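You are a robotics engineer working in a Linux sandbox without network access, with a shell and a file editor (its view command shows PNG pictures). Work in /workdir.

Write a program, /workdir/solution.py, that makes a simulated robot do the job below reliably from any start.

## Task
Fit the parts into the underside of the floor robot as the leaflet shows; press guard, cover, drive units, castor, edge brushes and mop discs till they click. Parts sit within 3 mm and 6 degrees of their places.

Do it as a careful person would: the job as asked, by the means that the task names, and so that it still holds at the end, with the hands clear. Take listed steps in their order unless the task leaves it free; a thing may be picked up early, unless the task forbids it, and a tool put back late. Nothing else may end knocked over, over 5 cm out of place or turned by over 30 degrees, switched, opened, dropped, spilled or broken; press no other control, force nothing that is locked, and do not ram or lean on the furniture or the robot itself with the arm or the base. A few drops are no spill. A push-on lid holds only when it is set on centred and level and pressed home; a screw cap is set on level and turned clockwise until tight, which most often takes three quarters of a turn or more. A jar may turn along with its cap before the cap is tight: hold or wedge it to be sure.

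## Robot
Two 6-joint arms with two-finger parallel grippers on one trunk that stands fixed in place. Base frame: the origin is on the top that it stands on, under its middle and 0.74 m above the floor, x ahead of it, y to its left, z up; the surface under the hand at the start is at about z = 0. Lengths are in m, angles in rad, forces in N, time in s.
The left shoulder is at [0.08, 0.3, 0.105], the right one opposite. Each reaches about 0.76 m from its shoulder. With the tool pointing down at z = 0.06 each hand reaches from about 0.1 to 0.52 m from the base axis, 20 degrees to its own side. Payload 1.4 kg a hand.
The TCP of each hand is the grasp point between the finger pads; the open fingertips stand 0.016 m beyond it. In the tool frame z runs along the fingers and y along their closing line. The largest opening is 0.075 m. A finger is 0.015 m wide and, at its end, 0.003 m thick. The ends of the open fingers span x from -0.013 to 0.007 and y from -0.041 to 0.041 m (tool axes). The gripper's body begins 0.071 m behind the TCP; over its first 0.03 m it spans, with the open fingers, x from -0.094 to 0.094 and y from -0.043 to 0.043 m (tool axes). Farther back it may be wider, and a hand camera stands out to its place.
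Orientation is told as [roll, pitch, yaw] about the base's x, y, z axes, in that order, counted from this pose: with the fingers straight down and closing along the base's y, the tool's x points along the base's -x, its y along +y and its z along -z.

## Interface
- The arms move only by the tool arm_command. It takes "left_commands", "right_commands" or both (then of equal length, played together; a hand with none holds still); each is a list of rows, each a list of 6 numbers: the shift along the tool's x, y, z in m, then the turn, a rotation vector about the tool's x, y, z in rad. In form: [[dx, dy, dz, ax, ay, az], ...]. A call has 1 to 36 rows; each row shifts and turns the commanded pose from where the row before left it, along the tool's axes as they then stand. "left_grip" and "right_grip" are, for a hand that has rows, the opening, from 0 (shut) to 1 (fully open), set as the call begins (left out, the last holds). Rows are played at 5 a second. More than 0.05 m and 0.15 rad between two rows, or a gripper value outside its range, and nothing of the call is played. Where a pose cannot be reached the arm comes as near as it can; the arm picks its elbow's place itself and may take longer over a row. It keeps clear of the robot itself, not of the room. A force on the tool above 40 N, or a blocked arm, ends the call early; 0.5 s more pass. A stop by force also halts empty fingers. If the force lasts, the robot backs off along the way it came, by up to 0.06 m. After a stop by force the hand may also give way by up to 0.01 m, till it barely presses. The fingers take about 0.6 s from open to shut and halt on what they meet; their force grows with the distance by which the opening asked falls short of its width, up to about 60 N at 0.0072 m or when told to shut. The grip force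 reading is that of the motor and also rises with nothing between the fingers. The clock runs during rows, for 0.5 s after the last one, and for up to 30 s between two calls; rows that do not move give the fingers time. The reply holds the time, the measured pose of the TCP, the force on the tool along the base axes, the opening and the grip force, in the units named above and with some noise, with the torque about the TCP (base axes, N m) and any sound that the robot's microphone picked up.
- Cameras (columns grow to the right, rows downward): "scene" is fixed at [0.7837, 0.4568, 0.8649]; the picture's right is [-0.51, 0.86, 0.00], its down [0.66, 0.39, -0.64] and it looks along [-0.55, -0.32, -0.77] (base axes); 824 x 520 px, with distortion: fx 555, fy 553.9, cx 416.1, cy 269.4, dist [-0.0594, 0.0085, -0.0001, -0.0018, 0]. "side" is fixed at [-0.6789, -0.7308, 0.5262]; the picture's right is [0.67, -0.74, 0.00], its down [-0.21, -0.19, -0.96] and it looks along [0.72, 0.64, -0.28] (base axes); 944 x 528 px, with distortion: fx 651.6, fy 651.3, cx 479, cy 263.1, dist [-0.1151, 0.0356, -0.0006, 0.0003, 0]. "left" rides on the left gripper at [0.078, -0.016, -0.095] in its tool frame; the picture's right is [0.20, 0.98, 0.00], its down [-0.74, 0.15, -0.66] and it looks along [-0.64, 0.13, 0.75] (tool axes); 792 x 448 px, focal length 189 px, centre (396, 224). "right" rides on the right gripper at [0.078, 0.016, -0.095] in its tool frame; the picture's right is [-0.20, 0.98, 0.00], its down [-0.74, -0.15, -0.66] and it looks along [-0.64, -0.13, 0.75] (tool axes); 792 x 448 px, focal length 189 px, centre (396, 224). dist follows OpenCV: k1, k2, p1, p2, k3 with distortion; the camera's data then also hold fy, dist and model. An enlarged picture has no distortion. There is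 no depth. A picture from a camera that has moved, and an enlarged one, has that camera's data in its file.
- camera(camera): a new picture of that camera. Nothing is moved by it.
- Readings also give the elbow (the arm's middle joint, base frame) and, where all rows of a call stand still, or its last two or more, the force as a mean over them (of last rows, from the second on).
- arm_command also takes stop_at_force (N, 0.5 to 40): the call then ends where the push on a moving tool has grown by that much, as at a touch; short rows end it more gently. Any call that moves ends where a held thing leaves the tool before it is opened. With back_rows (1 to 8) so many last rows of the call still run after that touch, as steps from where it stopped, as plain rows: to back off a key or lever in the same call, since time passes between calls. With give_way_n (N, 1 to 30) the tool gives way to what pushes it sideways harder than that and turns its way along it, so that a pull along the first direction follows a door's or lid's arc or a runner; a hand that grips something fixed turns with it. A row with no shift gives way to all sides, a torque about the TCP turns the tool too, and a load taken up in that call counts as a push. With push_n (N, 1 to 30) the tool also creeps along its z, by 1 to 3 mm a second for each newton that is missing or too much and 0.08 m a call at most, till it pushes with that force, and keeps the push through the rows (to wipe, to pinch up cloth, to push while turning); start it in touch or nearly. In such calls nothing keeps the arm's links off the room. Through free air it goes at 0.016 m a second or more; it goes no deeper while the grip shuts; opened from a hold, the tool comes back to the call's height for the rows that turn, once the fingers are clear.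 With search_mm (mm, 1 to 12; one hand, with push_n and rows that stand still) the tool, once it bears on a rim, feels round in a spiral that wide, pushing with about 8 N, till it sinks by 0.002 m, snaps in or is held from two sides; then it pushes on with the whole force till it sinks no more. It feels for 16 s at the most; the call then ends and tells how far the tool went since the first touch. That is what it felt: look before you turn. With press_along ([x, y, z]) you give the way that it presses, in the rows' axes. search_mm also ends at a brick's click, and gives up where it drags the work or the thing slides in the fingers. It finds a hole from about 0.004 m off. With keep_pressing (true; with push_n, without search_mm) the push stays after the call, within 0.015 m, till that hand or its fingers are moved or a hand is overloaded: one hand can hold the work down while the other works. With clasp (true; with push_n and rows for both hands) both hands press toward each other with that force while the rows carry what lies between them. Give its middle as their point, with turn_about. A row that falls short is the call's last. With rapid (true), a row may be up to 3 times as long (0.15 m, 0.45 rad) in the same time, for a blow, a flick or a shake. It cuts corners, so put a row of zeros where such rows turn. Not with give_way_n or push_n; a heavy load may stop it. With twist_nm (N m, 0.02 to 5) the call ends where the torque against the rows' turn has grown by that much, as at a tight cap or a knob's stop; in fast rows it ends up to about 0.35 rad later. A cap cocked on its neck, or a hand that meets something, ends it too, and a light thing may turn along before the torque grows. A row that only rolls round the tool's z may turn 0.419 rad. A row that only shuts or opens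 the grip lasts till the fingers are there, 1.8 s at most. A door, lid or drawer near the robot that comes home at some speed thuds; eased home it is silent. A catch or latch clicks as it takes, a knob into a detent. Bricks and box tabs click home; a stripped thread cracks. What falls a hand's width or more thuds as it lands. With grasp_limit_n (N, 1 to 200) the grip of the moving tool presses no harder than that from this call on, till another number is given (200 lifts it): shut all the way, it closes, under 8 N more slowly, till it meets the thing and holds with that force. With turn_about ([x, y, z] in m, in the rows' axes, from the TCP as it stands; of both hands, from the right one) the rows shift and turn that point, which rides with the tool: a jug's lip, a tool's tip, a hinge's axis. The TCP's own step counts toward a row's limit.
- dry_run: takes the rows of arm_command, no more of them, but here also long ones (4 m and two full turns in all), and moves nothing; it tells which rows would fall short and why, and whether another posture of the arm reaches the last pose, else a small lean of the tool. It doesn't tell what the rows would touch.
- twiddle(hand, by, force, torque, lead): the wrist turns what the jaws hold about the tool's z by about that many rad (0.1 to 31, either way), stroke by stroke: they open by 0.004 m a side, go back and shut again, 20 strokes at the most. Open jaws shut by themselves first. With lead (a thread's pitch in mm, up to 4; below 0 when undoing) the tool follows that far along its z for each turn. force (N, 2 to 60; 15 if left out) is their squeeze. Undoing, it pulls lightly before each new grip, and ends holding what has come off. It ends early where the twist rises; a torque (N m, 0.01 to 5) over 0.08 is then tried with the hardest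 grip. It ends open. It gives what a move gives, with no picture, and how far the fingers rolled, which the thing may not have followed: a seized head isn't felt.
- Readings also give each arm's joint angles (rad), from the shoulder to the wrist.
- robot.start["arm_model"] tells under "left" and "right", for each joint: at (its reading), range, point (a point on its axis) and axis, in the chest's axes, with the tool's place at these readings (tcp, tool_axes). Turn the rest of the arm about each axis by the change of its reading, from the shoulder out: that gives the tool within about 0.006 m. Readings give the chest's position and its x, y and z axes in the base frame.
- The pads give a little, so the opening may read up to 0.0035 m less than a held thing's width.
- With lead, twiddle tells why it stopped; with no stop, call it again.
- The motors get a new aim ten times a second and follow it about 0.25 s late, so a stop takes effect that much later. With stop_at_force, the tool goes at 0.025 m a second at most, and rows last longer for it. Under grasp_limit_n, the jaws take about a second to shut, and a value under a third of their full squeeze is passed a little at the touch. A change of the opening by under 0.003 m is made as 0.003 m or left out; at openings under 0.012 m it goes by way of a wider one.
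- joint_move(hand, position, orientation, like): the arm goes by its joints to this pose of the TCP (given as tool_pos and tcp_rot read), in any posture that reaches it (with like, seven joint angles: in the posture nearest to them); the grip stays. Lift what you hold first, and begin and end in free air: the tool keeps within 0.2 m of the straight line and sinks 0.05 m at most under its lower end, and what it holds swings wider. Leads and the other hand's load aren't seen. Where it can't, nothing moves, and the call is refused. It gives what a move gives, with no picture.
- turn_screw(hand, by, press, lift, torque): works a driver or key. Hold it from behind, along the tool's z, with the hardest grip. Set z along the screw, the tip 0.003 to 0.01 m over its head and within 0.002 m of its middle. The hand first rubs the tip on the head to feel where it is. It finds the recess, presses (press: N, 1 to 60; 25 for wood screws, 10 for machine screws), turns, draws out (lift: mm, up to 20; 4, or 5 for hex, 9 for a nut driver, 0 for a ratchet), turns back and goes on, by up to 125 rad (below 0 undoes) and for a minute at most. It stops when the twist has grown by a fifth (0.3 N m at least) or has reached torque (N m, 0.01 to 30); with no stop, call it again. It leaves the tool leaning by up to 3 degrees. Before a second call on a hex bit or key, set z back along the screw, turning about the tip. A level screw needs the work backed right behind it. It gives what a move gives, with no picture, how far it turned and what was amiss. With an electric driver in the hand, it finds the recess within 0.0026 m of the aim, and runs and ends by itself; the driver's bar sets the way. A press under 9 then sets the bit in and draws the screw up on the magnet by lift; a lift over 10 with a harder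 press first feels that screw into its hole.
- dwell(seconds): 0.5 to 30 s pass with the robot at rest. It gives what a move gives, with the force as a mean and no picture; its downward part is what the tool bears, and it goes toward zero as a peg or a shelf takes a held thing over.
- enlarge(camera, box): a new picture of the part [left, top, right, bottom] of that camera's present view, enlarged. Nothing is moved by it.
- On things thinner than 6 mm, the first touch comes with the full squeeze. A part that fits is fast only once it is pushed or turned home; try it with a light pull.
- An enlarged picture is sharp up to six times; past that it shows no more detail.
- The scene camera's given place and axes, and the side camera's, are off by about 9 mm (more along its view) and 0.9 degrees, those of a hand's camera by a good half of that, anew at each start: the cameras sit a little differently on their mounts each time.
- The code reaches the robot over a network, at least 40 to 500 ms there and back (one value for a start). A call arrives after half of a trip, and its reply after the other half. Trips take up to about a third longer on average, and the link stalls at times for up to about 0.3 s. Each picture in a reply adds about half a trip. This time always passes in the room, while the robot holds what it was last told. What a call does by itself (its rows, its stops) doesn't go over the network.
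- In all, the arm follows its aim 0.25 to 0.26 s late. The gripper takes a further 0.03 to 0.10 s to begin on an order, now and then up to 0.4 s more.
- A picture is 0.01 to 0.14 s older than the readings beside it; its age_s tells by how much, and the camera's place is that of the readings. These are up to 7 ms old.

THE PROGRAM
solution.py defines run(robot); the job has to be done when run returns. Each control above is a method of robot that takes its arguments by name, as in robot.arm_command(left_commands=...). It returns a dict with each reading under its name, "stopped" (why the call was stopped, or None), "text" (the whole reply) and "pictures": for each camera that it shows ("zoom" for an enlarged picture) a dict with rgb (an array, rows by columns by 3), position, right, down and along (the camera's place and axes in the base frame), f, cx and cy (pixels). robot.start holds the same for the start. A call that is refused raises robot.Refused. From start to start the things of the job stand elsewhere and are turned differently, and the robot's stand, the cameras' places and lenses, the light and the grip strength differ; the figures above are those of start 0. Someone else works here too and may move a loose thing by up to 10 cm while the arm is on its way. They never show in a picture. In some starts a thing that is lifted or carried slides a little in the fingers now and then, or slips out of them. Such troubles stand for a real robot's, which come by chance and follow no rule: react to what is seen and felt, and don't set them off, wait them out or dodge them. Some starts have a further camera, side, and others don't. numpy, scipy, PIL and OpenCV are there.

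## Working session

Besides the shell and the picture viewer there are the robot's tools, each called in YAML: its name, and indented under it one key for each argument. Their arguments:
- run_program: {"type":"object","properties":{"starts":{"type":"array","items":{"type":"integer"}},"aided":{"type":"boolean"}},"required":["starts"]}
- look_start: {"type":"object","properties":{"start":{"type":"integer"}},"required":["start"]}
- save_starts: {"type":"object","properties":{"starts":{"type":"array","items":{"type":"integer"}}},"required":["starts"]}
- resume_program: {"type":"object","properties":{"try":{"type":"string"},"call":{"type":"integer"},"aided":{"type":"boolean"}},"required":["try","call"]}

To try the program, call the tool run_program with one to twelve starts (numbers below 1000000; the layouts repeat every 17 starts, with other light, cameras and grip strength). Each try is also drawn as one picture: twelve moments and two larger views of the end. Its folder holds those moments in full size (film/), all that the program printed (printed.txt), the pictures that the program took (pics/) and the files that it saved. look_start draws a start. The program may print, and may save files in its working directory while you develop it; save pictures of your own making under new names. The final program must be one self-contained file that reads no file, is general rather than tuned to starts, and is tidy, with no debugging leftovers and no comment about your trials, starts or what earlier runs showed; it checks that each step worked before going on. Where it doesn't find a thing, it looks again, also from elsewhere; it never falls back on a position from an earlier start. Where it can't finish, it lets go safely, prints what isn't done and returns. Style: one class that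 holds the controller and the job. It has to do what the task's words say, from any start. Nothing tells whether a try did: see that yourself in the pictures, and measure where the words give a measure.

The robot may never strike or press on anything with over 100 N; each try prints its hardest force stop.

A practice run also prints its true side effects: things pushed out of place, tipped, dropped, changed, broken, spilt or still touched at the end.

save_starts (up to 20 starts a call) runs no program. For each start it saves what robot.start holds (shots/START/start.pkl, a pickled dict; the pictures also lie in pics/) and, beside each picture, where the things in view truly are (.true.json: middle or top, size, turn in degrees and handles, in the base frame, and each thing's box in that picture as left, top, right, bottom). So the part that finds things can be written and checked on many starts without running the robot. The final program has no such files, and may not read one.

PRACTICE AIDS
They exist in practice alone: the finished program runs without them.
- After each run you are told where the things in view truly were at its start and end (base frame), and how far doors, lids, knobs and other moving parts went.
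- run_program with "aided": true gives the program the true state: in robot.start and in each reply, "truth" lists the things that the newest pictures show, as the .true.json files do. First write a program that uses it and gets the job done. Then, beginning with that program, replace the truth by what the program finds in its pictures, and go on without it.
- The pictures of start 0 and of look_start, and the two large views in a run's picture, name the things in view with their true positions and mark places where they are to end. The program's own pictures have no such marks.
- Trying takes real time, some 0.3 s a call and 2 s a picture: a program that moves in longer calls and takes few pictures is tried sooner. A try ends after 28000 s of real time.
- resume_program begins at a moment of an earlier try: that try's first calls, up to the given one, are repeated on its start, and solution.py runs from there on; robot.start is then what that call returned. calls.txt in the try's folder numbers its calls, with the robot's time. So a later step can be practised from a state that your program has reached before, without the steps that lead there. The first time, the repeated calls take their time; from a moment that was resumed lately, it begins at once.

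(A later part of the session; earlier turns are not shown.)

View /workdir/shots/0/pics/000_scene.png

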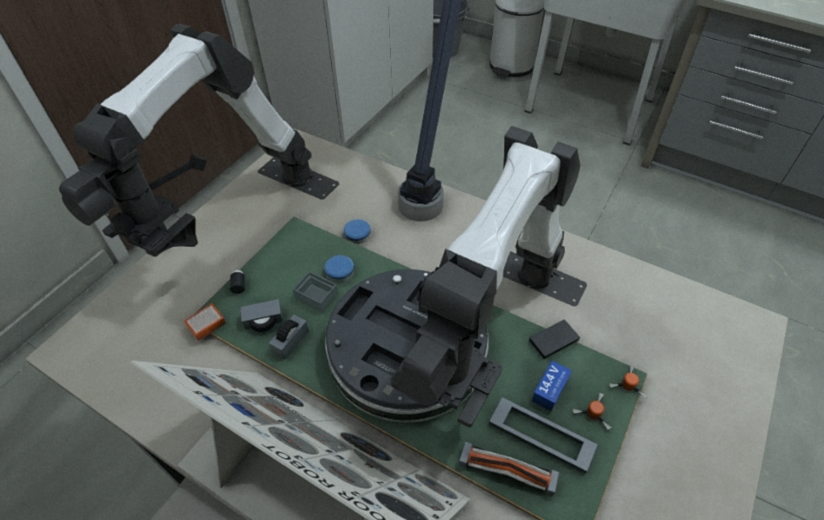

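```bash
cd /workdir; mkdir -p dev tmp; cat > dev/truth.py <<'E'
import json,glob,pickle,sys
import numpy as np
for s in range(17):
    th={}
    for c in ['scene','side','left','right']:
        try: d=json.load(open(f'shots/{s}/pics/000_{c}.true.json'))
        except: continue
        for t in d['things']:
            th[(t['name'],tuple(t['centre']))]=t
    st=pickle.load(open(f'shots/{s}/start.pkl','rb'))
    print('--- start',s, list(st['pictures']), st['pictures']['scene']['position'], st['pictures']['scene']['f'], st['pictures']['scene']['rgb'].shape, st['pictures']['left']['f'], st['pictures']['left']['rgb'].shape, st['left_tool_pos'], st['right_tool_pos'], st['chest position'])
    for k in sorted(th):
        t=th[k]
        print(f"  {t['name']:20s} {t['centre']} {t['size']} yaw {t['yaw']} tilt {t['tilt']} z {t['foot_top_z']}")
E
python3 dev/truth.py
```

```text
--- start 0 ['scene', 'right', 'left', 'side'] [0.7837 0.4568 0.8649] 555.0 (520, 824, 3) 189.1 (448, 792, 3) [0.3967, 0.293, 0.1132] [0.3982, -0.2941, 0.1216] [0.0001, 0.0001, 0.1049]
  ball castor          [0.382, -0.191, 0.026] [0.029, 0.029, 0.046] yaw -141.0 tilt 90 z [0.012, 0.041]
  battery cover        [0.195, 0.39, 0.018] [0.08, 0.046, 0.012] yaw 149.0 tilt 0 z [0.012, 0.024]
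  battery pack         [0.292, 0.421, 0.028] [0.071, 0.037, 0.032] yaw 178.0 tilt 0 z [0.012, 0.044]
  brush roller         [0.455, 0.416, 0.028] [0.148, 0.033, 0.031] yaw 101.0 tilt 0 z [0.012, 0.043]
  drive unit           [0.427, -0.09, 0.026] [0.029, 0.071, 0.053] yaw 44.0 tilt 90 z [0.012, 0.041]
  drive unit           [0.435, -0.02, 0.039] [0.029, 0.071, 0.053] yaw -90.0 tilt 0 z [0.012, 0.065]
  dust box             [0.33, -0.04, 0.029] [0.066, 0.052, 0.034] yaw -90.0 tilt 0 z [0.012, 0.046]
  edge brush           [0.207, 0.534, 0.023] [0.065, 0.057, 0.022] yaw -81.0 tilt 0 z [0.012, 0.034]
  edge brush           [0.287, 0.5, 0.023] [0.065, 0.057, 0.022] yaw -90.0 tilt 0 z [0.012, 0.034]
  filter cassette      [0.485, -0.18, 0.022] [0.059, 0.045, 0.019] yaw -17.0 tilt 0 z [0.012, 0.031]
  floor robot          [0.343, 0.17, 0.049] [0.28, 0.28, 0.073] yaw -90.0 tilt 0 z [0.012, 0.085]
  floor robot board    [0.335, 0.17, 0.006] [0.78, 0.32, 0.012] yaw -90.0 tilt 0 z [0.0, 0.012]
  floor robot leaflet  [0.612, 0.173, 0.133] [0.42, 0.193, 0.265] yaw -91.0 tilt 0 z [0.0, 0.265]
  mop disc             [0.144, -0.072, 0.011] [0.057, 0.057, 0.021] yaw -118.0 tilt 0 z [0.0, 0.021]
  mop disc             [0.256, -0.038, 0.023] [0.057, 0.057, 0.021] yaw -6.0 tilt 0 z [0.012, 0.033]
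  roller guard         [0.375, 0.44, 0.019] [0.164, 0.049, 0.013] yaw -90.0 tilt 0 z [0.012, 0.025]
--- start 1 ['scene', 'right', 'left', 'side'] [ 0.7768 -0.3522  0.9787] 501.4 (520, 824, 3) 189.1 (448, 792, 3) [0.398, 0.2928, 0.111] [0.1584, -0.5391, 0.1249] [-0.0001, -0.0001, 0.105]
  ball castor          [0.309, -0.425, 0.026] [0.029, 0.029, 0.046] yaw 59.0 tilt 90 z [0.012, 0.041]
  battery cover        [0.167, 0.085, 0.017] [0.08, 0.046, 0.012] yaw 18.0 tilt 14 z [0.0, 0.034]
  battery pack         [0.297, 0.083, 0.028] [0.071, 0.037, 0.032] yaw -91.0 tilt 0 z [0.012, 0.044]
  brush roller         [0.5, 0.19, 0.025] [0.148, 0.033, 0.031] yaw -109.0 tilt 9 z [0.0, 0.05]
  drive unit           [0.426, -0.324, 0.039] [0.029, 0.071, 0.053] yaw -91.0 tilt 0 z [0.012, 0.065]
  drive unit           [0.495, -0.511, 0.024] [0.029, 0.071, 0.053] yaw -9.0 tilt 64 z [-0.001, 0.048]
  dust box             [0.334, -0.329, 0.029] [0.066, 0.052, 0.034] yaw -179.0 tilt 0 z [0.012, 0.046]
  edge brush           [0.186, 0.249, 0.023] [0.065, 0.057, 0.022] yaw 122.0 tilt 0 z [0.012, 0.034]
  edge brush           [0.293, 0.221, 0.023] [0.065, 0.057, 0.022] yaw -118.0 tilt 0 z [0.012, 0.034]
  filter cassette      [0.454, -0.394, 0.022] [0.059, 0.045, 0.019] yaw -27.0 tilt 0 z [0.012, 0.031]
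  floor robot          [0.337, -0.132, 0.049] [0.28, 0.28, 0.073] yaw -91.0 tilt 0 z [0.012, 0.085]
  floor robot board    [0.329, -0.132, 0.006] [0.78, 0.32, 0.012] yaw -91.0 tilt 0 z [0.0, 0.012]
  mop disc             [0.137, -0.443, 0.011] [0.057, 0.057, 0.021] yaw 72.0 tilt 0 z [0.0, 0.021]
  mop disc             [0.223, -0.467, 0.023] [0.057, 0.057, 0.021] yaw -178.0 tilt 0 z [0.012, 0.033]
  roller guard         [0.373, 0.137, 0.019] [0.164, 0.049, 0.013] yaw -91.0 tilt 0 z [0.012, 0.025]
--- start 2 ['scene', 'right', 'left', 'side'] [-0.3775  1.0111  1.4257] 676.2 (520, 824, 3) 189.1 (448, 792, 3) [0.3978, 0.2934, 0.1135] [0.3991, -0.2955, 0.1217] [-0.0, -0.0001, 0.105]
  ball castor          [0.326, -0.503, 0.014] [0.029, 0.029, 0.046] yaw 74.0 tilt 90 z [-0.006, 0.035]
  battery cover        [0.03, 0.135, 0.006] [0.08, 0.046, 0.012] yaw -140.0 tilt 0 z [0.0, 0.012]
  battery pack         [0.3, 0.185, 0.028] [0.071, 0.037, 0.032] yaw -90.0 tilt 0 z [0.012, 0.044]
  brush roller         [0.45, 0.24, 0.028] [0.148, 0.033, 0.031] yaw -90.0 tilt 0 z [0.012, 0.043]
  drive unit           [0.414, -0.292, 0.026] [0.029, 0.071, 0.053] yaw 30.0 tilt 90 z [0.012, 0.041]
  drive unit           [0.435, -0.22, 0.039] [0.029, 0.071, 0.053] yaw -90.0 tilt 0 z [0.012, 0.065]
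  dust box             [0.33, -0.24, 0.029] [0.066, 0.052, 0.034] yaw -90.0 tilt 0 z [0.012, 0.046]
  edge brush           [0.195, 0.346, 0.023] [0.065, 0.057, 0.022] yaw 104.0 tilt 0 z [0.012, 0.034]
  edge brush           [0.287, 0.27, 0.023] [0.065, 0.057, 0.022] yaw -4.0 tilt 0 z [0.012, 0.034]
  filter cassette      [0.428, -0.411, 0.022] [0.059, 0.045, 0.019] yaw -55.0 tilt 0 z [0.012, 0.031]
  floor robot          [0.342, -0.017, 0.049] [0.28, 0.28, 0.073] yaw 95.0 tilt 0 z [0.012, 0.085]
  floor robot board    [0.335, -0.03, 0.006] [0.78, 0.32, 0.012] yaw -90.0 tilt 0 z [0.0, 0.012]
  floor robot leaflet  [0.605, -0.03, 0.133] [0.42, 0.193, 0.265] yaw -90.0 tilt 0 z [0.0, 0.265]
  mop disc             [0.182, -0.225, 0.023] [0.057, 0.057, 0.021] yaw -99.0 tilt 0 z [0.012, 0.033]
  mop disc             [0.213, -0.342, 0.023] [0.057, 0.057, 0.021] yaw -123.0 tilt 0 z [0.012, 0.033]
  roller guard         [0.375, 0.24, 0.019] [0.164, 0.049, 0.013] yaw -90.0 tilt 0 z [0.012, 0.025]
--- start 3 ['scene', 'right', 'left', 'side'] [1.2323 0.3167 0.9644] 676.2 (520, 824, 3) 189.1 (448, 792, 3) [0.3979, 0.2934, 0.1076] [0.3985, -0.2933, 0.1236] [0.0002, 0.0001, 0.1049]
  ball castor          [0.487, -0.131, 0.026] [0.029, 0.029, 0.046] yaw 67.0 tilt 89 z [0.009, 0.044]
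  battery cover        [0.207, 0.362, 0.018] [0.08, 0.046, 0.012] yaw -163.0 tilt 0 z [0.012, 0.024]
  battery pack         [0.3, 0.385, 0.028] [0.071, 0.037, 0.032] yaw -90.0 tilt 0 z [0.012, 0.044]
  brush roller         [0.505, 0.442, 0.025] [0.148, 0.033, 0.031] yaw -155.0 tilt 15 z [0.0, 0.051]
  drive unit           [0.414, -0.218, 0.026] [0.029, 0.071, 0.053] yaw -94.0 tilt 90 z [0.012, 0.041]
  drive unit           [0.435, -0.02, 0.039] [0.029, 0.071, 0.053] yaw -90.0 tilt 0 z [0.012, 0.065]
  dust box             [0.33, -0.04, 0.029] [0.066, 0.052, 0.034] yaw -90.0 tilt 0 z [0.012, 0.046]
  edge brush           [0.187, 0.51, 0.023] [0.065, 0.057, 0.022] yaw -169.0 tilt 0 z [0.012, 0.034]
  edge brush           [0.306, 0.521, 0.023] [0.065, 0.057, 0.022] yaw 83.0 tilt 0 z [0.012, 0.034]
  filter cassette      [0.345, -0.147, 0.022] [0.059, 0.045, 0.019] yaw -157.0 tilt 0 z [0.012, 0.031]
  floor robot          [0.343, 0.17, 0.049] [0.28, 0.28, 0.073] yaw -90.0 tilt 0 z [0.012, 0.085]
  floor robot board    [0.335, 0.17, 0.006] [0.78, 0.32, 0.012] yaw -90.0 tilt 0 z [0.0, 0.012]
  floor robot leaflet  [0.605, 0.17, 0.133] [0.42, 0.193, 0.265] yaw -90.0 tilt 0 z [0.0, 0.265]
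  mop disc             [0.123, -0.046, 0.011] [0.057, 0.057, 0.021] yaw 61.0 tilt 0 z [0.0, 0.021]
  mop disc             [0.199, -0.17, 0.023] [0.057, 0.057, 0.021] yaw 79.0 tilt 0 z [0.012, 0.033]
  roller guard         [0.375, 0.44, 0.019] [0.164, 0.049, 0.013] yaw -90.0 tilt 0 z [0.012, 0.025]
--- start 4 ['scene', 'right', 'left', 'side'] [-0.4419  0.7267  0.7426] 676.2 (520, 824, 3) 189.1 (448, 792, 3) [0.3969, 0.2932, 0.1128] [0.3974, -0.2937, 0.121] [-0.0002, -0.0, 0.105]
  ball castor          [0.508, -0.345, 0.014] [0.029, 0.029, 0.046] yaw -71.0 tilt 90 z [-0.002, 0.031]
  battery cover        [0.02, 0.159, 0.006] [0.08, 0.046, 0.012] yaw -113.0 tilt 0 z [0.0, 0.012]
  battery pack         [0.295, 0.305, 0.028] [0.071, 0.037, 0.032] yaw -90.0 tilt 0 z [0.012, 0.044]
  brush roller         [0.444, 0.361, 0.028] [0.148, 0.033, 0.031] yaw -90.0 tilt 0 z [0.012, 0.043]
  drive unit           [0.432, -0.099, 0.039] [0.029, 0.071, 0.053] yaw -90.0 tilt 0 z [0.012, 0.065]
  drive unit           [0.466, -0.151, 0.026] [0.029, 0.071, 0.053] yaw 74.0 tilt 90 z [0.012, 0.041]
  dust box             [0.327, -0.12, 0.029] [0.066, 0.052, 0.034] yaw -90.0 tilt 0 z [0.012, 0.046]
  edge brush           [0.175, 0.46, 0.023] [0.065, 0.057, 0.022] yaw -58.0 tilt 0 z [0.012, 0.034]
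  edge brush           [0.286, 0.436, 0.023] [0.065, 0.057, 0.022] yaw 77.0 tilt 0 z [0.012, 0.034]
  filter cassette      [0.385, -0.209, 0.022] [0.059, 0.045, 0.019] yaw -96.0 tilt 0 z [0.012, 0.031]
  floor robot          [0.339, 0.09, 0.049] [0.28, 0.28, 0.073] yaw -90.0 tilt 0 z [0.012, 0.085]
  floor robot board    [0.331, 0.09, 0.006] [0.78, 0.32, 0.012] yaw -90.0 tilt 0 z [0.0, 0.012]
  floor robot leaflet  [0.605, 0.07, 0.133] [0.42, 0.193, 0.265] yaw -90.0 tilt 0 z [0.0, 0.265]
  mop disc             [0.143, -0.219, 0.011] [0.057, 0.057, 0.021] yaw -110.0 tilt 0 z [0.0, 0.021]
  mop disc             [0.24, -0.138, 0.023] [0.057, 0.057, 0.021] yaw 76.0 tilt 0 z [0.012, 0.033]
  roller guard         [0.367, 0.402, 0.019] [0.164, 0.049, 0.013] yaw 86.0 tilt 0 z [0.012, 0.025]
--- start 5 ['scene', 'right', 'left', 'side'] [ 0.9478 -0.2083  0.9428] 605.0 (520, 824, 3) 189.1 (448, 792, 3) [0.3988, 0.294, 0.1124] [0.3991, -0.2938, 0.121] [0.0001, -0.0001, 0.1051]
  ball castor          [0.61, -0.57, 0.014] [0.029, 0.029, 0.046] yaw -3.0 tilt 90 z [-0.001, 0.03]
  battery cover        [0.165, -0.007, 0.016] [0.08, 0.046, 0.012] yaw -17.0 tilt 13 z [0.0, 0.032]
  battery pack         [0.29, 0.014, 0.028] [0.071, 0.037, 0.032] yaw 12.0 tilt 0 z [0.012, 0.044]
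  brush roller         [0.45, 0.04, 0.028] [0.148, 0.033, 0.031] yaw -90.0 tilt 0 z [0.012, 0.043]
  drive unit           [0.322, -0.625, 0.026] [0.029, 0.071, 0.053] yaw -87.0 tilt 90 z [0.012, 0.041]
  drive unit           [0.435, -0.42, 0.039] [0.029, 0.071, 0.053] yaw -90.0 tilt 0 z [0.012, 0.065]
  dust box             [0.361, -0.416, 0.029] [0.066, 0.052, 0.034] yaw 90.0 tilt 0 z [0.012, 0.046]
  edge brush           [0.136, 0.093, 0.011] [0.065, 0.057, 0.022] yaw 149.0 tilt 0 z [0.0, 0.022]
  edge brush           [0.287, 0.1, 0.023] [0.065, 0.057, 0.022] yaw -90.0 tilt 0 z [0.012, 0.034]
  filter cassette      [0.376, -0.502, 0.022] [0.059, 0.045, 0.019] yaw -109.0 tilt 0 z [0.012, 0.031]
  floor robot          [0.343, -0.23, 0.049] [0.28, 0.28, 0.073] yaw -90.0 tilt 0 z [0.012, 0.085]
  floor robot board    [0.335, -0.23, 0.006] [0.78, 0.32, 0.012] yaw -90.0 tilt 0 z [0.0, 0.012]
  floor robot leaflet  [0.605, -0.23, 0.133] [0.42, 0.193, 0.265] yaw -90.0 tilt 0 z [0.0, 0.265]
  mop disc             [0.128, -0.479, 0.011] [0.057, 0.057, 0.021] yaw 54.0 tilt 0 z [0.0, 0.021]
  mop disc             [0.223, -0.474, 0.023] [0.057, 0.057, 0.021] yaw -40.0 tilt 0 z [0.012, 0.033]
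  roller guard         [0.374, 0.078, 0.019] [0.164, 0.049, 0.013] yaw 95.0 tilt 0 z [0.012, 0.025]
--- start 6 ['scene', 'right', 'left', 'side'] [-0.4107  0.7992  1.136 ] 676.2 (520, 824, 3) 189.1 (448, 792, 3) [0.2207, 0.6181, 0.1072] [0.3979, -0.294, 0.1215] [-0.0001, -0.0, 0.105]
  ball castor          [0.298, -0.091, 0.026] [0.029, 0.029, 0.046] yaw 77.0 tilt 90 z [0.009, 0.044]
  battery cover        [0.133, 0.429, 0.012] [0.08, 0.046, 0.012] yaw -26.0 tilt 8 z [0.0, 0.025]
  battery pack         [0.302, 0.43, 0.028] [0.071, 0.037, 0.032] yaw 77.0 tilt 0 z [0.012, 0.044]
  brush roller         [0.498, 0.512, 0.026] [0.148, 0.033, 0.031] yaw -58.0 tilt 8 z [0.0, 0.051]
  drive unit           [0.458, 0.013, 0.026] [0.029, 0.071, 0.053] yaw 58.0 tilt 90 z [0.012, 0.041]
  drive unit           [0.485, -0.159, 0.026] [0.029, 0.071, 0.053] yaw -50.0 tilt 90 z [0.012, 0.041]
  dust box             [0.33, -0.017, 0.029] [0.066, 0.052, 0.034] yaw -90.0 tilt 0 z [0.012, 0.046]
  edge brush           [0.15, 0.54, 0.013] [0.065, 0.057, 0.022] yaw 8.0 tilt 15 z [-0.008, 0.034]
  edge brush           [0.285, 0.523, 0.023] [0.065, 0.057, 0.022] yaw -90.0 tilt 0 z [0.012, 0.034]
  filter cassette      [0.359, -0.139, 0.022] [0.059, 0.045, 0.019] yaw 104.0 tilt 0 z [0.012, 0.031]
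  floor robot          [0.342, 0.193, 0.049] [0.28, 0.28, 0.073] yaw -90.0 tilt 0 z [0.012, 0.085]
  mop disc             [0.141, -0.033, 0.011] [0.057, 0.057, 0.021] yaw 106.0 tilt 0 z [0.0, 0.021]
  mop disc             [0.165, -0.154, 0.019] [0.057, 0.057, 0.021] yaw -110.0 tilt 20 z [-0.003, 0.042]
  roller guard         [0.373, 0.463, 0.019] [0.164, 0.049, 0.013] yaw -90.0 tilt 0 z [0.012, 0.025]
--- start 7 ['scene', 'right', 'left', 'side'] [ 0.7982 -0.225   0.9647] 595.0 (520, 824, 3) 189.1 (448, 792, 3) [0.397, 0.2936, 0.1133] [0.3982, -0.2944, 0.1214] [-0.0, 0.0, 0.1051]
  ball castor          [0.433, -0.599, 0.026] [0.029, 0.029, 0.046] yaw -7.0 tilt 89 z [0.009, 0.044]
  battery cover        [0.135, -0.03, 0.012] [0.08, 0.046, 0.012] yaw 32.0 tilt 8 z [0.0, 0.025]
  battery pack         [0.3, -0.015, 0.028] [0.071, 0.037, 0.032] yaw -90.0 tilt 0 z [0.012, 0.044]
  brush roller         [0.465, 0.099, 0.028] [0.148, 0.033, 0.031] yaw -63.0 tilt 0 z [0.012, 0.043]
  drive unit           [0.401, -0.436, 0.026] [0.029, 0.071, 0.053] yaw -171.0 tilt 90 z [0.012, 0.041]
  drive unit           [0.511, -0.489, 0.022] [0.029, 0.071, 0.053] yaw 0.0 tilt 101 z [-0.004, 0.048]
  dust box             [0.33, -0.44, 0.029] [0.066, 0.052, 0.034] yaw -90.0 tilt 0 z [0.012, 0.046]
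  edge brush           [0.132, 0.119, 0.011] [0.065, 0.057, 0.022] yaw -35.0 tilt 0 z [0.0, 0.022]
  edge brush           [0.287, 0.1, 0.023] [0.065, 0.057, 0.022] yaw -90.0 tilt 0 z [0.012, 0.034]
  filter cassette      [0.316, -0.626, 0.02] [0.059, 0.045, 0.019] yaw 25.0 tilt 21 z [-0.001, 0.041]
  floor robot          [0.343, -0.23, 0.049] [0.28, 0.28, 0.073] yaw -90.0 tilt 0 z [0.012, 0.085]
  floor robot board    [0.335, -0.23, 0.006] [0.78, 0.32, 0.012] yaw -90.0 tilt 0 z [0.0, 0.012]
  floor robot leaflet  [0.605, -0.23, 0.133] [0.42, 0.193, 0.265] yaw -90.0 tilt 0 z [0.0, 0.265]
  mop disc             [0.129, -0.487, 0.011] [0.057, 0.057, 0.021] yaw 80.0 tilt 0 z [0.0, 0.021]
  mop disc             [0.224, -0.506, 0.023] [0.057, 0.057, 0.021] yaw -47.0 tilt 0 z [0.012, 0.033]
  roller guard         [0.375, 0.04, 0.019] [0.164, 0.049, 0.013] yaw -90.0 tilt 0 z [0.012, 0.025]
--- start 8 ['scene', 'right', 'left', 'side'] [-0.4145  0.8367  1.3898] 676.2 (520, 824, 3) 189.1 (448, 792, 3) [0.3982, 0.2934, 0.1131] [0.1863, -0.6281, 0.1168] [0.0001, 0.0001, 0.105]
  ball castor          [0.452, -0.511, 0.026] [0.029, 0.029, 0.046] yaw 104.0 tilt 90 z [0.012, 0.041]
  battery cover        [0.166, 0.137, 0.016] [0.08, 0.046, 0.012] yaw 46.0 tilt 13 z [0.0, 0.032]
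  battery pack         [0.297, 0.118, 0.028] [0.071, 0.037, 0.032] yaw -173.0 tilt 0 z [0.012, 0.044]
  brush roller         [0.486, 0.168, 0.027] [0.148, 0.033, 0.031] yaw 127.0 tilt 1 z [0.01, 0.044]
  drive unit           [0.336, -0.426, 0.026] [0.029, 0.071, 0.053] yaw -6.0 tilt 90 z [0.012, 0.041]
  drive unit           [0.42, -0.324, 0.026] [0.029, 0.071, 0.053] yaw -8.0 tilt 90 z [0.012, 0.041]
  dust box             [0.33, -0.34, 0.029] [0.066, 0.052, 0.034] yaw -90.0 tilt 0 z [0.012, 0.046]
  edge brush           [0.144, -0.008, 0.013] [0.065, 0.057, 0.022] yaw -151.0 tilt 15 z [-0.009, 0.035]
  edge brush           [0.302, 0.219, 0.023] [0.065, 0.057, 0.022] yaw 108.0 tilt 0 z [0.012, 0.034]
  filter cassette      [0.338, -0.513, 0.022] [0.059, 0.045, 0.019] yaw -16.0 tilt 0 z [0.012, 0.031]
  floor robot          [0.343, -0.13, 0.049] [0.28, 0.28, 0.073] yaw -90.0 tilt 0 z [0.012, 0.085]
  floor robot board    [0.335, -0.13, 0.006] [0.78, 0.32, 0.012] yaw -90.0 tilt 0 z [0.0, 0.012]
  mop disc             [0.187, -0.412, 0.023] [0.057, 0.057, 0.021] yaw 169.0 tilt 0 z [0.012, 0.033]
  mop disc             [0.235, -0.335, 0.023] [0.057, 0.057, 0.021] yaw -90.0 tilt 0 z [0.012, 0.033]
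  roller guard         [0.383, 0.182, 0.019] [0.164, 0.049, 0.013] yaw 92.0 tilt 0 z [0.012, 0.025]
--- start 9 ['scene', 'right', 'left', 'side'] [ 1.0251 -0.0286  0.6529] 665.6 (520, 824, 3) 189.1 (448, 792, 3) [0.2232, 0.6168, 0.1063] [0.3977, -0.2941, 0.1216] [-0.0001, 0.0, 0.1049]
  ball castor          [0.458, -0.168, 0.026] [0.029, 0.029, 0.046] yaw 176.0 tilt 90 z [0.01, 0.043]
  battery cover        [0.163, 0.4, 0.015] [0.08, 0.046, 0.012] yaw 68.0 tilt 15 z [0.0, 0.03]
  battery pack         [0.3, 0.385, 0.028] [0.071, 0.037, 0.032] yaw -90.0 tilt 0 z [0.012, 0.044]
  brush roller         [0.49, 0.524, 0.027] [0.148, 0.033, 0.031] yaw -22.0 tilt 1 z [0.01, 0.044]
  drive unit           [0.388, -0.09, 0.026] [0.029, 0.071, 0.053] yaw 177.0 tilt 90 z [0.012, 0.041]
  drive unit           [0.454, -0.052, 0.026] [0.029, 0.071, 0.053] yaw -101.0 tilt 90 z [0.012, 0.041]
  dust box             [0.33, -0.04, 0.029] [0.066, 0.052, 0.034] yaw -90.0 tilt 0 z [0.012, 0.046]
  edge brush           [0.157, 0.571, 0.014] [0.065, 0.057, 0.022] yaw 174.0 tilt 17 z [-0.009, 0.037]
  edge brush           [0.303, 0.558, 0.023] [0.065, 0.057, 0.022] yaw -96.0 tilt 0 z [0.012, 0.034]
  filter cassette      [0.309, -0.198, 0.022] [0.059, 0.045, 0.019] yaw -85.0 tilt 0 z [0.012, 0.031]
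  floor robot          [0.343, 0.17, 0.049] [0.28, 0.28, 0.073] yaw -90.0 tilt 0 z [0.012, 0.085]
  mop disc             [0.137, -0.031, 0.011] [0.057, 0.057, 0.021] yaw 176.0 tilt 0 z [0.0, 0.021]
  mop disc             [0.235, -0.035, 0.023] [0.057, 0.057, 0.021] yaw -90.0 tilt 0 z [0.012, 0.033]
  roller guard         [0.375, 0.44, 0.019] [0.164, 0.049, 0.013] yaw -90.0 tilt 0 z [0.012, 0.025]
--- start 10 ['scene', 'right', 'left', 'side'] [-0.0679  0.4891  0.9317] 652.0 (520, 824, 3) 189.1 (448, 792, 3) [0.3974, 0.2937, 0.1136] [0.1867, -0.6291, 0.1167] [0.0001, -0.0, 0.1048]
  ball castor          [0.486, -0.549, 0.026] [0.029, 0.029, 0.046] yaw -127.0 tilt 90 z [0.012, 0.041]
  battery cover        [0.072, -0.111, 0.006] [0.08, 0.046, 0.012] yaw -47.0 tilt 0 z [0.0, 0.012]
  battery pack         [0.3, -0.015, 0.028] [0.071, 0.037, 0.032] yaw -90.0 tilt 0 z [0.012, 0.044]
  brush roller         [0.45, 0.04, 0.028] [0.148, 0.033, 0.031] yaw -90.0 tilt 0 z [0.012, 0.043]
  drive unit           [0.429, -0.634, 0.023] [0.029, 0.071, 0.053] yaw -90.0 tilt 96 z [-0.002, 0.048]
  drive unit           [0.435, -0.42, 0.039] [0.029, 0.071, 0.053] yaw -90.0 tilt 0 z [0.012, 0.065]
  dust box             [0.33, -0.44, 0.029] [0.066, 0.052, 0.034] yaw -90.0 tilt 0 z [0.012, 0.046]
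  edge brush           [0.161, 0.095, 0.016] [0.065, 0.057, 0.022] yaw -26.0 tilt 32 z [-0.015, 0.048]
  edge brush           [0.287, 0.1, 0.023] [0.065, 0.057, 0.022] yaw -90.0 tilt 0 z [0.012, 0.034]
  filter cassette      [0.344, -0.591, 0.022] [0.059, 0.045, 0.019] yaw 16.0 tilt 0 z [0.012, 0.031]
  floor robot          [0.343, -0.23, 0.049] [0.28, 0.28, 0.073] yaw -90.0 tilt 0 z [0.012, 0.085]
  floor robot board    [0.335, -0.23, 0.006] [0.78, 0.32, 0.012] yaw -90.0 tilt 0 z [0.0, 0.012]
  mop disc             [0.197, -0.445, 0.023] [0.057, 0.057, 0.021] yaw -150.0 tilt 0 z [0.012, 0.033]
  mop disc             [0.222, -0.544, 0.023] [0.057, 0.057, 0.021] yaw -36.0 tilt 0 z [0.012, 0.033]
  roller guard         [0.375, 0.04, 0.019] [0.164, 0.049, 0.013] yaw -90.0 tilt 0 z [0.012, 0.025]
--- start 11 ['scene', 'right', 'left', 'side'] [-0.1646  0.8092  1.266 ] 676.2 (520, 824, 3) 189.1 (448, 792, 3) [0.3985, 0.2934, 0.1136] [0.398, -0.294, 0.1217] [0.0, 0.0001, 0.1051]
  ball castor          [0.442, -0.1, 0.026] [0.029, 0.029, 0.046] yaw 127.0 tilt 90 z [0.012, 0.041]
  battery cover        [0.13, 0.066, 0.006] [0.08, 0.046, 0.012] yaw 81.0 tilt 0 z [0.0, 0.012]
  battery pack         [0.3, 0.385, 0.028] [0.071, 0.037, 0.032] yaw -90.0 tilt 0 z [0.012, 0.044]
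  brush roller         [0.503, 0.521, 0.025] [0.148, 0.033, 0.031] yaw -61.0 tilt 7 z [0.0, 0.05]
  drive unit           [0.362, -0.232, 0.024] [0.029, 0.071, 0.053] yaw -90.0 tilt 89 z [0.0, 0.047]
  drive unit           [0.435, -0.02, 0.039] [0.029, 0.071, 0.053] yaw -90.0 tilt 0 z [0.012, 0.065]
  dust box             [0.337, -0.034, 0.029] [0.066, 0.052, 0.034] yaw -81.0 tilt 0 z [0.012, 0.046]
  edge brush           [0.12, 0.46, 0.011] [0.065, 0.057, 0.022] yaw -125.0 tilt 0 z [0.0, 0.022]
  edge brush           [0.287, 0.5, 0.023] [0.065, 0.057, 0.022] yaw -90.0 tilt 0 z [0.012, 0.034]
  filter cassette      [0.345, -0.126, 0.022] [0.059, 0.045, 0.019] yaw -52.0 tilt 0 z [0.012, 0.031]
  floor robot          [0.343, 0.17, 0.049] [0.28, 0.28, 0.073] yaw -90.0 tilt 0 z [0.012, 0.085]
  floor robot board    [0.335, 0.17, 0.006] [0.78, 0.32, 0.012] yaw -90.0 tilt 0 z [0.0, 0.012]
  floor robot leaflet  [0.609, 0.175, 0.133] [0.42, 0.193, 0.265] yaw -91.0 tilt 0 z [0.0, 0.265]
  mop disc             [0.167, -0.031, 0.02] [0.057, 0.057, 0.021] yaw 116.0 tilt 23 z [-0.004, 0.045]
  mop disc             [0.2, -0.146, 0.023] [0.057, 0.057, 0.021] yaw 126.0 tilt 0 z [0.012, 0.033]
  roller guard         [0.384, 0.447, 0.019] [0.164, 0.049, 0.013] yaw -96.0 tilt 0 z [0.012, 0.025]
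--- start 12 ['scene', 'right', 'left', 'side'] [-0.2167  0.4866  1.2975] 676.2 (520, 824, 3) 189.1 (448, 792, 3) [0.3979, 0.2933, 0.1132] [0.1869, -0.6307, 0.1169] [0.0001, -0.0002, 0.105]
  ball castor          [0.493, -0.567, 0.026] [0.029, 0.029, 0.046] yaw -121.0 tilt 91 z [0.009, 0.043]
  battery cover        [0.082, -0.117, 0.006] [0.08, 0.046, 0.012] yaw 99.0 tilt 0 z [0.0, 0.012]
  battery pack         [0.3, -0.015, 0.028] [0.071, 0.037, 0.032] yaw -90.0 tilt 0 z [0.012, 0.044]
  brush roller         [0.481, 0.084, 0.027] [0.148, 0.033, 0.031] yaw -144.0 tilt 1 z [0.01, 0.044]
  drive unit           [0.435, -0.49, 0.039] [0.029, 0.071, 0.053] yaw -90.0 tilt 0 z [0.012, 0.065]
  drive unit           [0.451, -0.433, 0.026] [0.029, 0.071, 0.053] yaw 103.0 tilt 90 z [0.012, 0.041]
  dust box             [0.352, -0.446, 0.029] [0.066, 0.052, 0.034] yaw -92.0 tilt 0 z [0.012, 0.046]
  edge brush           [0.146, 0.042, 0.013] [0.065, 0.057, 0.022] yaw -23.0 tilt 15 z [-0.009, 0.035]
  edge brush           [0.287, 0.1, 0.023] [0.065, 0.057, 0.022] yaw -90.0 tilt 0 z [0.012, 0.034]
  filter cassette      [0.355, -0.575, 0.022] [0.059, 0.045, 0.019] yaw -23.0 tilt 0 z [0.012, 0.031]
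  floor robot          [0.343, -0.23, 0.049] [0.28, 0.28, 0.073] yaw -90.0 tilt 0 z [0.012, 0.085]
  mop disc             [0.14, -0.511, 0.011] [0.057, 0.057, 0.021] yaw 76.0 tilt 0 z [0.0, 0.021]
  mop disc             [0.23, -0.488, 0.023] [0.057, 0.057, 0.021] yaw -168.0 tilt 0 z [0.012, 0.033]
  roller guard         [0.375, 0.04, 0.019] [0.164, 0.049, 0.013] yaw -90.0 tilt 0 z [0.012, 0.025]
--- start 13 ['scene', 'right', 'left', 'side'] [-0.1912  0.6394  0.9642] 547.3 (520, 824, 3) 189.1 (448, 792, 3) [0.2305, 0.6128, 0.1071] [0.3994, -0.2932, 0.1213] [0.0, -0.0001, 0.1051]
  ball castor          [0.47, -0.13, 0.026] [0.029, 0.029, 0.046] yaw -132.0 tilt 90 z [0.012, 0.041]
  battery cover        [0.095, 0.466, 0.006] [0.08, 0.046, 0.012] yaw -85.0 tilt 0 z [0.0, 0.012]
  battery pack         [0.287, 0.409, 0.028] [0.071, 0.037, 0.032] yaw -81.0 tilt 0 z [0.012, 0.044]
  brush roller         [0.466, 0.536, 0.027] [0.148, 0.033, 0.031] yaw -69.0 tilt 1 z [0.01, 0.044]
  drive unit           [0.411, -0.084, 0.026] [0.029, 0.071, 0.053] yaw 29.0 tilt 90 z [0.012, 0.041]
  drive unit           [0.482, -0.027, 0.026] [0.029, 0.071, 0.053] yaw 0.0 tilt 90 z [0.012, 0.041]
  dust box             [0.33, -0.04, 0.029] [0.066, 0.052, 0.034] yaw -90.0 tilt 0 z [0.012, 0.046]
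  edge brush           [0.205, 0.364, 0.023] [0.065, 0.057, 0.022] yaw 151.0 tilt 0 z [0.012, 0.034]
  edge brush           [0.297, 0.521, 0.023] [0.065, 0.057, 0.022] yaw 157.0 tilt 0 z [0.012, 0.034]
  filter cassette      [0.327, -0.18, 0.022] [0.059, 0.045, 0.019] yaw 79.0 tilt 0 z [0.012, 0.031]
  floor robot          [0.343, 0.17, 0.049] [0.28, 0.28, 0.073] yaw -90.0 tilt 0 z [0.012, 0.085]
  mop disc             [0.192, -0.144, 0.023] [0.057, 0.057, 0.021] yaw -63.0 tilt 0 z [0.012, 0.033]
  mop disc             [0.251, -0.03, 0.023] [0.057, 0.057, 0.021] yaw -15.0 tilt 0 z [0.012, 0.033]
  roller guard         [0.375, 0.44, 0.019] [0.164, 0.049, 0.013] yaw -90.0 tilt 0 z [0.012, 0.025]
--- start 14 ['scene', 'right', 'left', 'side'] [-0.5641  1.042   1.3865] 676.2 (520, 824, 3) 189.1 (448, 792, 3) [0.3984, 0.2936, 0.1134] [0.3977, -0.2936, 0.1218] [-0.0002, -0.0001, 0.1051]
  ball castor          [0.393, -0.188, 0.026] [0.029, 0.029, 0.046] yaw -110.0 tilt 90 z [0.012, 0.041]
  battery cover        [0.183, 0.363, 0.018] [0.08, 0.046, 0.012] yaw -92.0 tilt 0 z [0.012, 0.024]
  battery pack         [0.296, 0.362, 0.028] [0.071, 0.037, 0.032] yaw -70.0 tilt 0 z [0.012, 0.044]
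  brush roller         [0.45, 0.44, 0.028] [0.148, 0.033, 0.031] yaw -90.0 tilt 0 z [0.012, 0.043]
  drive unit           [0.337, -0.231, 0.024] [0.029, 0.071, 0.053] yaw -90.0 tilt 94 z [-0.001, 0.049]
  drive unit           [0.435, -0.02, 0.039] [0.029, 0.071, 0.053] yaw -90.0 tilt 0 z [0.012, 0.065]
  dust box             [0.33, -0.04, 0.029] [0.066, 0.052, 0.034] yaw -90.0 tilt 0 z [0.012, 0.046]
  edge brush           [0.184, 0.485, 0.023] [0.065, 0.057, 0.022] yaw -146.0 tilt 0 z [0.012, 0.034]
  edge brush           [0.285, 0.487, 0.023] [0.065, 0.057, 0.022] yaw -102.0 tilt 0 z [0.012, 0.034]
  filter cassette      [0.43, -0.102, 0.022] [0.059, 0.045, 0.019] yaw -156.0 tilt 0 z [0.012, 0.031]
  floor robot          [0.343, 0.17, 0.049] [0.28, 0.28, 0.073] yaw -90.0 tilt 0 z [0.012, 0.085]
  floor robot board    [0.335, 0.17, 0.006] [0.78, 0.32, 0.012] yaw -90.0 tilt 0 z [0.0, 0.012]
  floor robot leaflet  [0.605, 0.17, 0.133] [0.42, 0.193, 0.265] yaw -90.0 tilt 0 z [0.0, 0.265]
  mop disc             [0.132, -0.025, 0.011] [0.057, 0.057, 0.021] yaw 175.0 tilt 0 z [0.0, 0.021]
  mop disc             [0.238, -0.1, 0.023] [0.057, 0.057, 0.021] yaw -11.0 tilt 0 z [0.012, 0.033]
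  roller guard         [0.379, 0.478, 0.019] [0.164, 0.049, 0.013] yaw -96.0 tilt 0 z [0.012, 0.025]
--- start 15 ['scene', 'right', 'left', 'side'] [-0.1796  0.8158  1.2353] 664.2 (520, 824, 3) 189.1 (448, 792, 3) [0.3978, 0.2934, 0.1131] [0.3978, -0.2938, 0.1211] [-0.0002, 0.0, 0.1048]
  ball castor          [0.474, -0.131, 0.026] [0.029, 0.029, 0.046] yaw -150.0 tilt 90 z [0.009, 0.044]
  battery cover        [0.152, 0.463, 0.014] [0.08, 0.046, 0.012] yaw -122.0 tilt 11 z [0.0, 0.028]
  battery pack         [0.297, 0.387, 0.028] [0.071, 0.037, 0.032] yaw -91.0 tilt 0 z [0.012, 0.044]
  brush roller         [0.447, 0.44, 0.028] [0.148, 0.033, 0.031] yaw -91.0 tilt 0 z [0.012, 0.043]
  drive unit           [0.333, -0.24, 0.018] [0.029, 0.071, 0.053] yaw -91.0 tilt 114 z [-0.008, 0.044]
  drive unit           [0.458, -0.021, 0.026] [0.029, 0.071, 0.053] yaw 165.0 tilt 90 z [0.012, 0.041]
  dust box             [0.312, -0.04, 0.029] [0.066, 0.052, 0.034] yaw -100.0 tilt 0 z [0.012, 0.046]
  edge brush           [0.141, 0.565, 0.013] [0.065, 0.057, 0.022] yaw -147.0 tilt 15 z [-0.008, 0.034]
  edge brush           [0.284, 0.531, 0.023] [0.065, 0.057, 0.022] yaw -121.0 tilt 0 z [0.012, 0.034]
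  filter cassette      [0.392, -0.099, 0.022] [0.059, 0.045, 0.019] yaw -174.0 tilt 0 z [0.012, 0.031]
  floor robot          [0.338, 0.171, 0.049] [0.28, 0.28, 0.073] yaw -91.0 tilt 0 z [0.012, 0.085]
  floor robot board    [0.33, 0.171, 0.006] [0.78, 0.32, 0.012] yaw -91.0 tilt 0 z [0.0, 0.012]
  floor robot leaflet  [0.605, 0.17, 0.133] [0.42, 0.193, 0.265] yaw -90.0 tilt 0 z [0.0, 0.265]
  mop disc             [0.152, -0.148, 0.018] [0.057, 0.057, 0.021] yaw 144.0 tilt 18 z [-0.004, 0.041]
  mop disc             [0.152, -0.018, 0.018] [0.057, 0.057, 0.021] yaw -73.0 tilt 17 z [-0.003, 0.039]
  roller guard         [0.372, 0.441, 0.019] [0.164, 0.049, 0.013] yaw -91.0 tilt 0 z [0.012, 0.025]
--- start 16 ['scene', 'right', 'left', 'side'] [-0.2056  0.3481  0.931 ] 676.2 (520, 824, 3) 189.1 (448, 792, 3) [0.3983, 0.2936, 0.1121] [0.1875, -0.6301, 0.1158] [-0.0001, -0.0, 0.105]
  ball castor          [0.385, -0.517, 0.026] [0.029, 0.029, 0.046] yaw 114.0 tilt 90 z [0.01, 0.043]
  battery cover        [0.143, -0.034, 0.013] [0.08, 0.046, 0.012] yaw 154.0 tilt 9 z [0.0, 0.026]
  battery pack         [0.303, 0.046, 0.028] [0.071, 0.037, 0.032] yaw -67.0 tilt 0 z [0.012, 0.044]
  brush roller         [0.5, 0.107, 0.026] [0.148, 0.033, 0.031] yaw 132.0 tilt 18 z [-0.001, 0.052]
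  drive unit           [0.444, -0.635, 0.023] [0.029, 0.071, 0.053] yaw -90.0 tilt 94 z [-0.001, 0.047]
  drive unit           [0.456, -0.418, 0.026] [0.029, 0.071, 0.053] yaw 35.0 tilt 90 z [0.012, 0.041]
  dust box             [0.33, -0.44, 0.029] [0.066, 0.052, 0.034] yaw -90.0 tilt 0 z [0.012, 0.046]
  edge brush           [0.205, 0.112, 0.023] [0.065, 0.057, 0.022] yaw 54.0 tilt 0 z [0.012, 0.034]
  edge brush           [0.292, 0.138, 0.023] [0.065, 0.057, 0.022] yaw -82.0 tilt 0 z [0.012, 0.034]
  filter cassette      [0.351, -0.617, 0.022] [0.059, 0.045, 0.019] yaw 42.0 tilt 0 z [0.012, 0.031]
  floor robot          [0.343, -0.23, 0.049] [0.28, 0.28, 0.073] yaw -90.0 tilt 0 z [0.012, 0.085]
  floor robot board    [0.335, -0.23, 0.006] [0.78, 0.32, 0.012] yaw -90.0 tilt 0 z [0.0, 0.012]
  mop disc             [0.139, -0.523, 0.011] [0.057, 0.057, 0.021] yaw -41.0 tilt 0 z [0.0, 0.021]
  mop disc             [0.253, -0.564, 0.023] [0.057, 0.057, 0.021] yaw 140.0 tilt 0 z [0.012, 0.033]
  roller guard         [0.375, 0.04, 0.019] [0.164, 0.049, 0.013] yaw -90.0 tilt 0 z [0.012, 0.025]
```

```bash
cd /workdir; cat > dev/mont.py <<'E'
import sys,cv2,numpy as np
def mont(files,cols,out,w=None,labels=None):
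    ims=[cv2.imread(f) if isinstance(f,str) else f for f in files]
    if w is None: w=max(i.shape[1] for i in ims)
    ims=[cv2.resize(i,(w,int(i.shape[0]*w/i.shape[1])),interpolation=cv2.INTER_AREA if i.shape[1]>w else cv2.INTER_CUBIC) for i in ims]
    h=max(i.shape[0] for i in ims)
    rows=(len(ims)+cols-1)//cols
    M=np.zeros((rows*h,cols*w,3),np.uint8)
    for k,i in enumerate(ims):
        r,c=divmod(k,cols)
        i=i.copy()
        lab=labels[k] if labels else (files[k][-28:] if isinstance(files[k],str) else str(k))
        cv2.putText(i,lab,(4,14),0,0.45,(0,255,255),1)
        M[r*h:r*h+i.shape[0],c*w:(c+1)*w]=i
    cv2.imwrite(out,M)
if __name__=='__main__':
    mont(sys.argv[4:],int(sys.argv[2]),sys.argv[1],int(sys.argv[3]) or None)
E
python3 dev/mont.py tmp/m1.png 2 824 shots/{1,2,3,4,5,6}/pics/000_scene.png; python3 dev/mont.py tmp/m2.png 2 824 shots/{7,8,9,10,11,12}/pics/000_scene.png;  python3 dev/mont.py tmp/m3.png 2 824 shots/{13,14,15,16}/pics/000_scene.png
```

```text
(no output)
```

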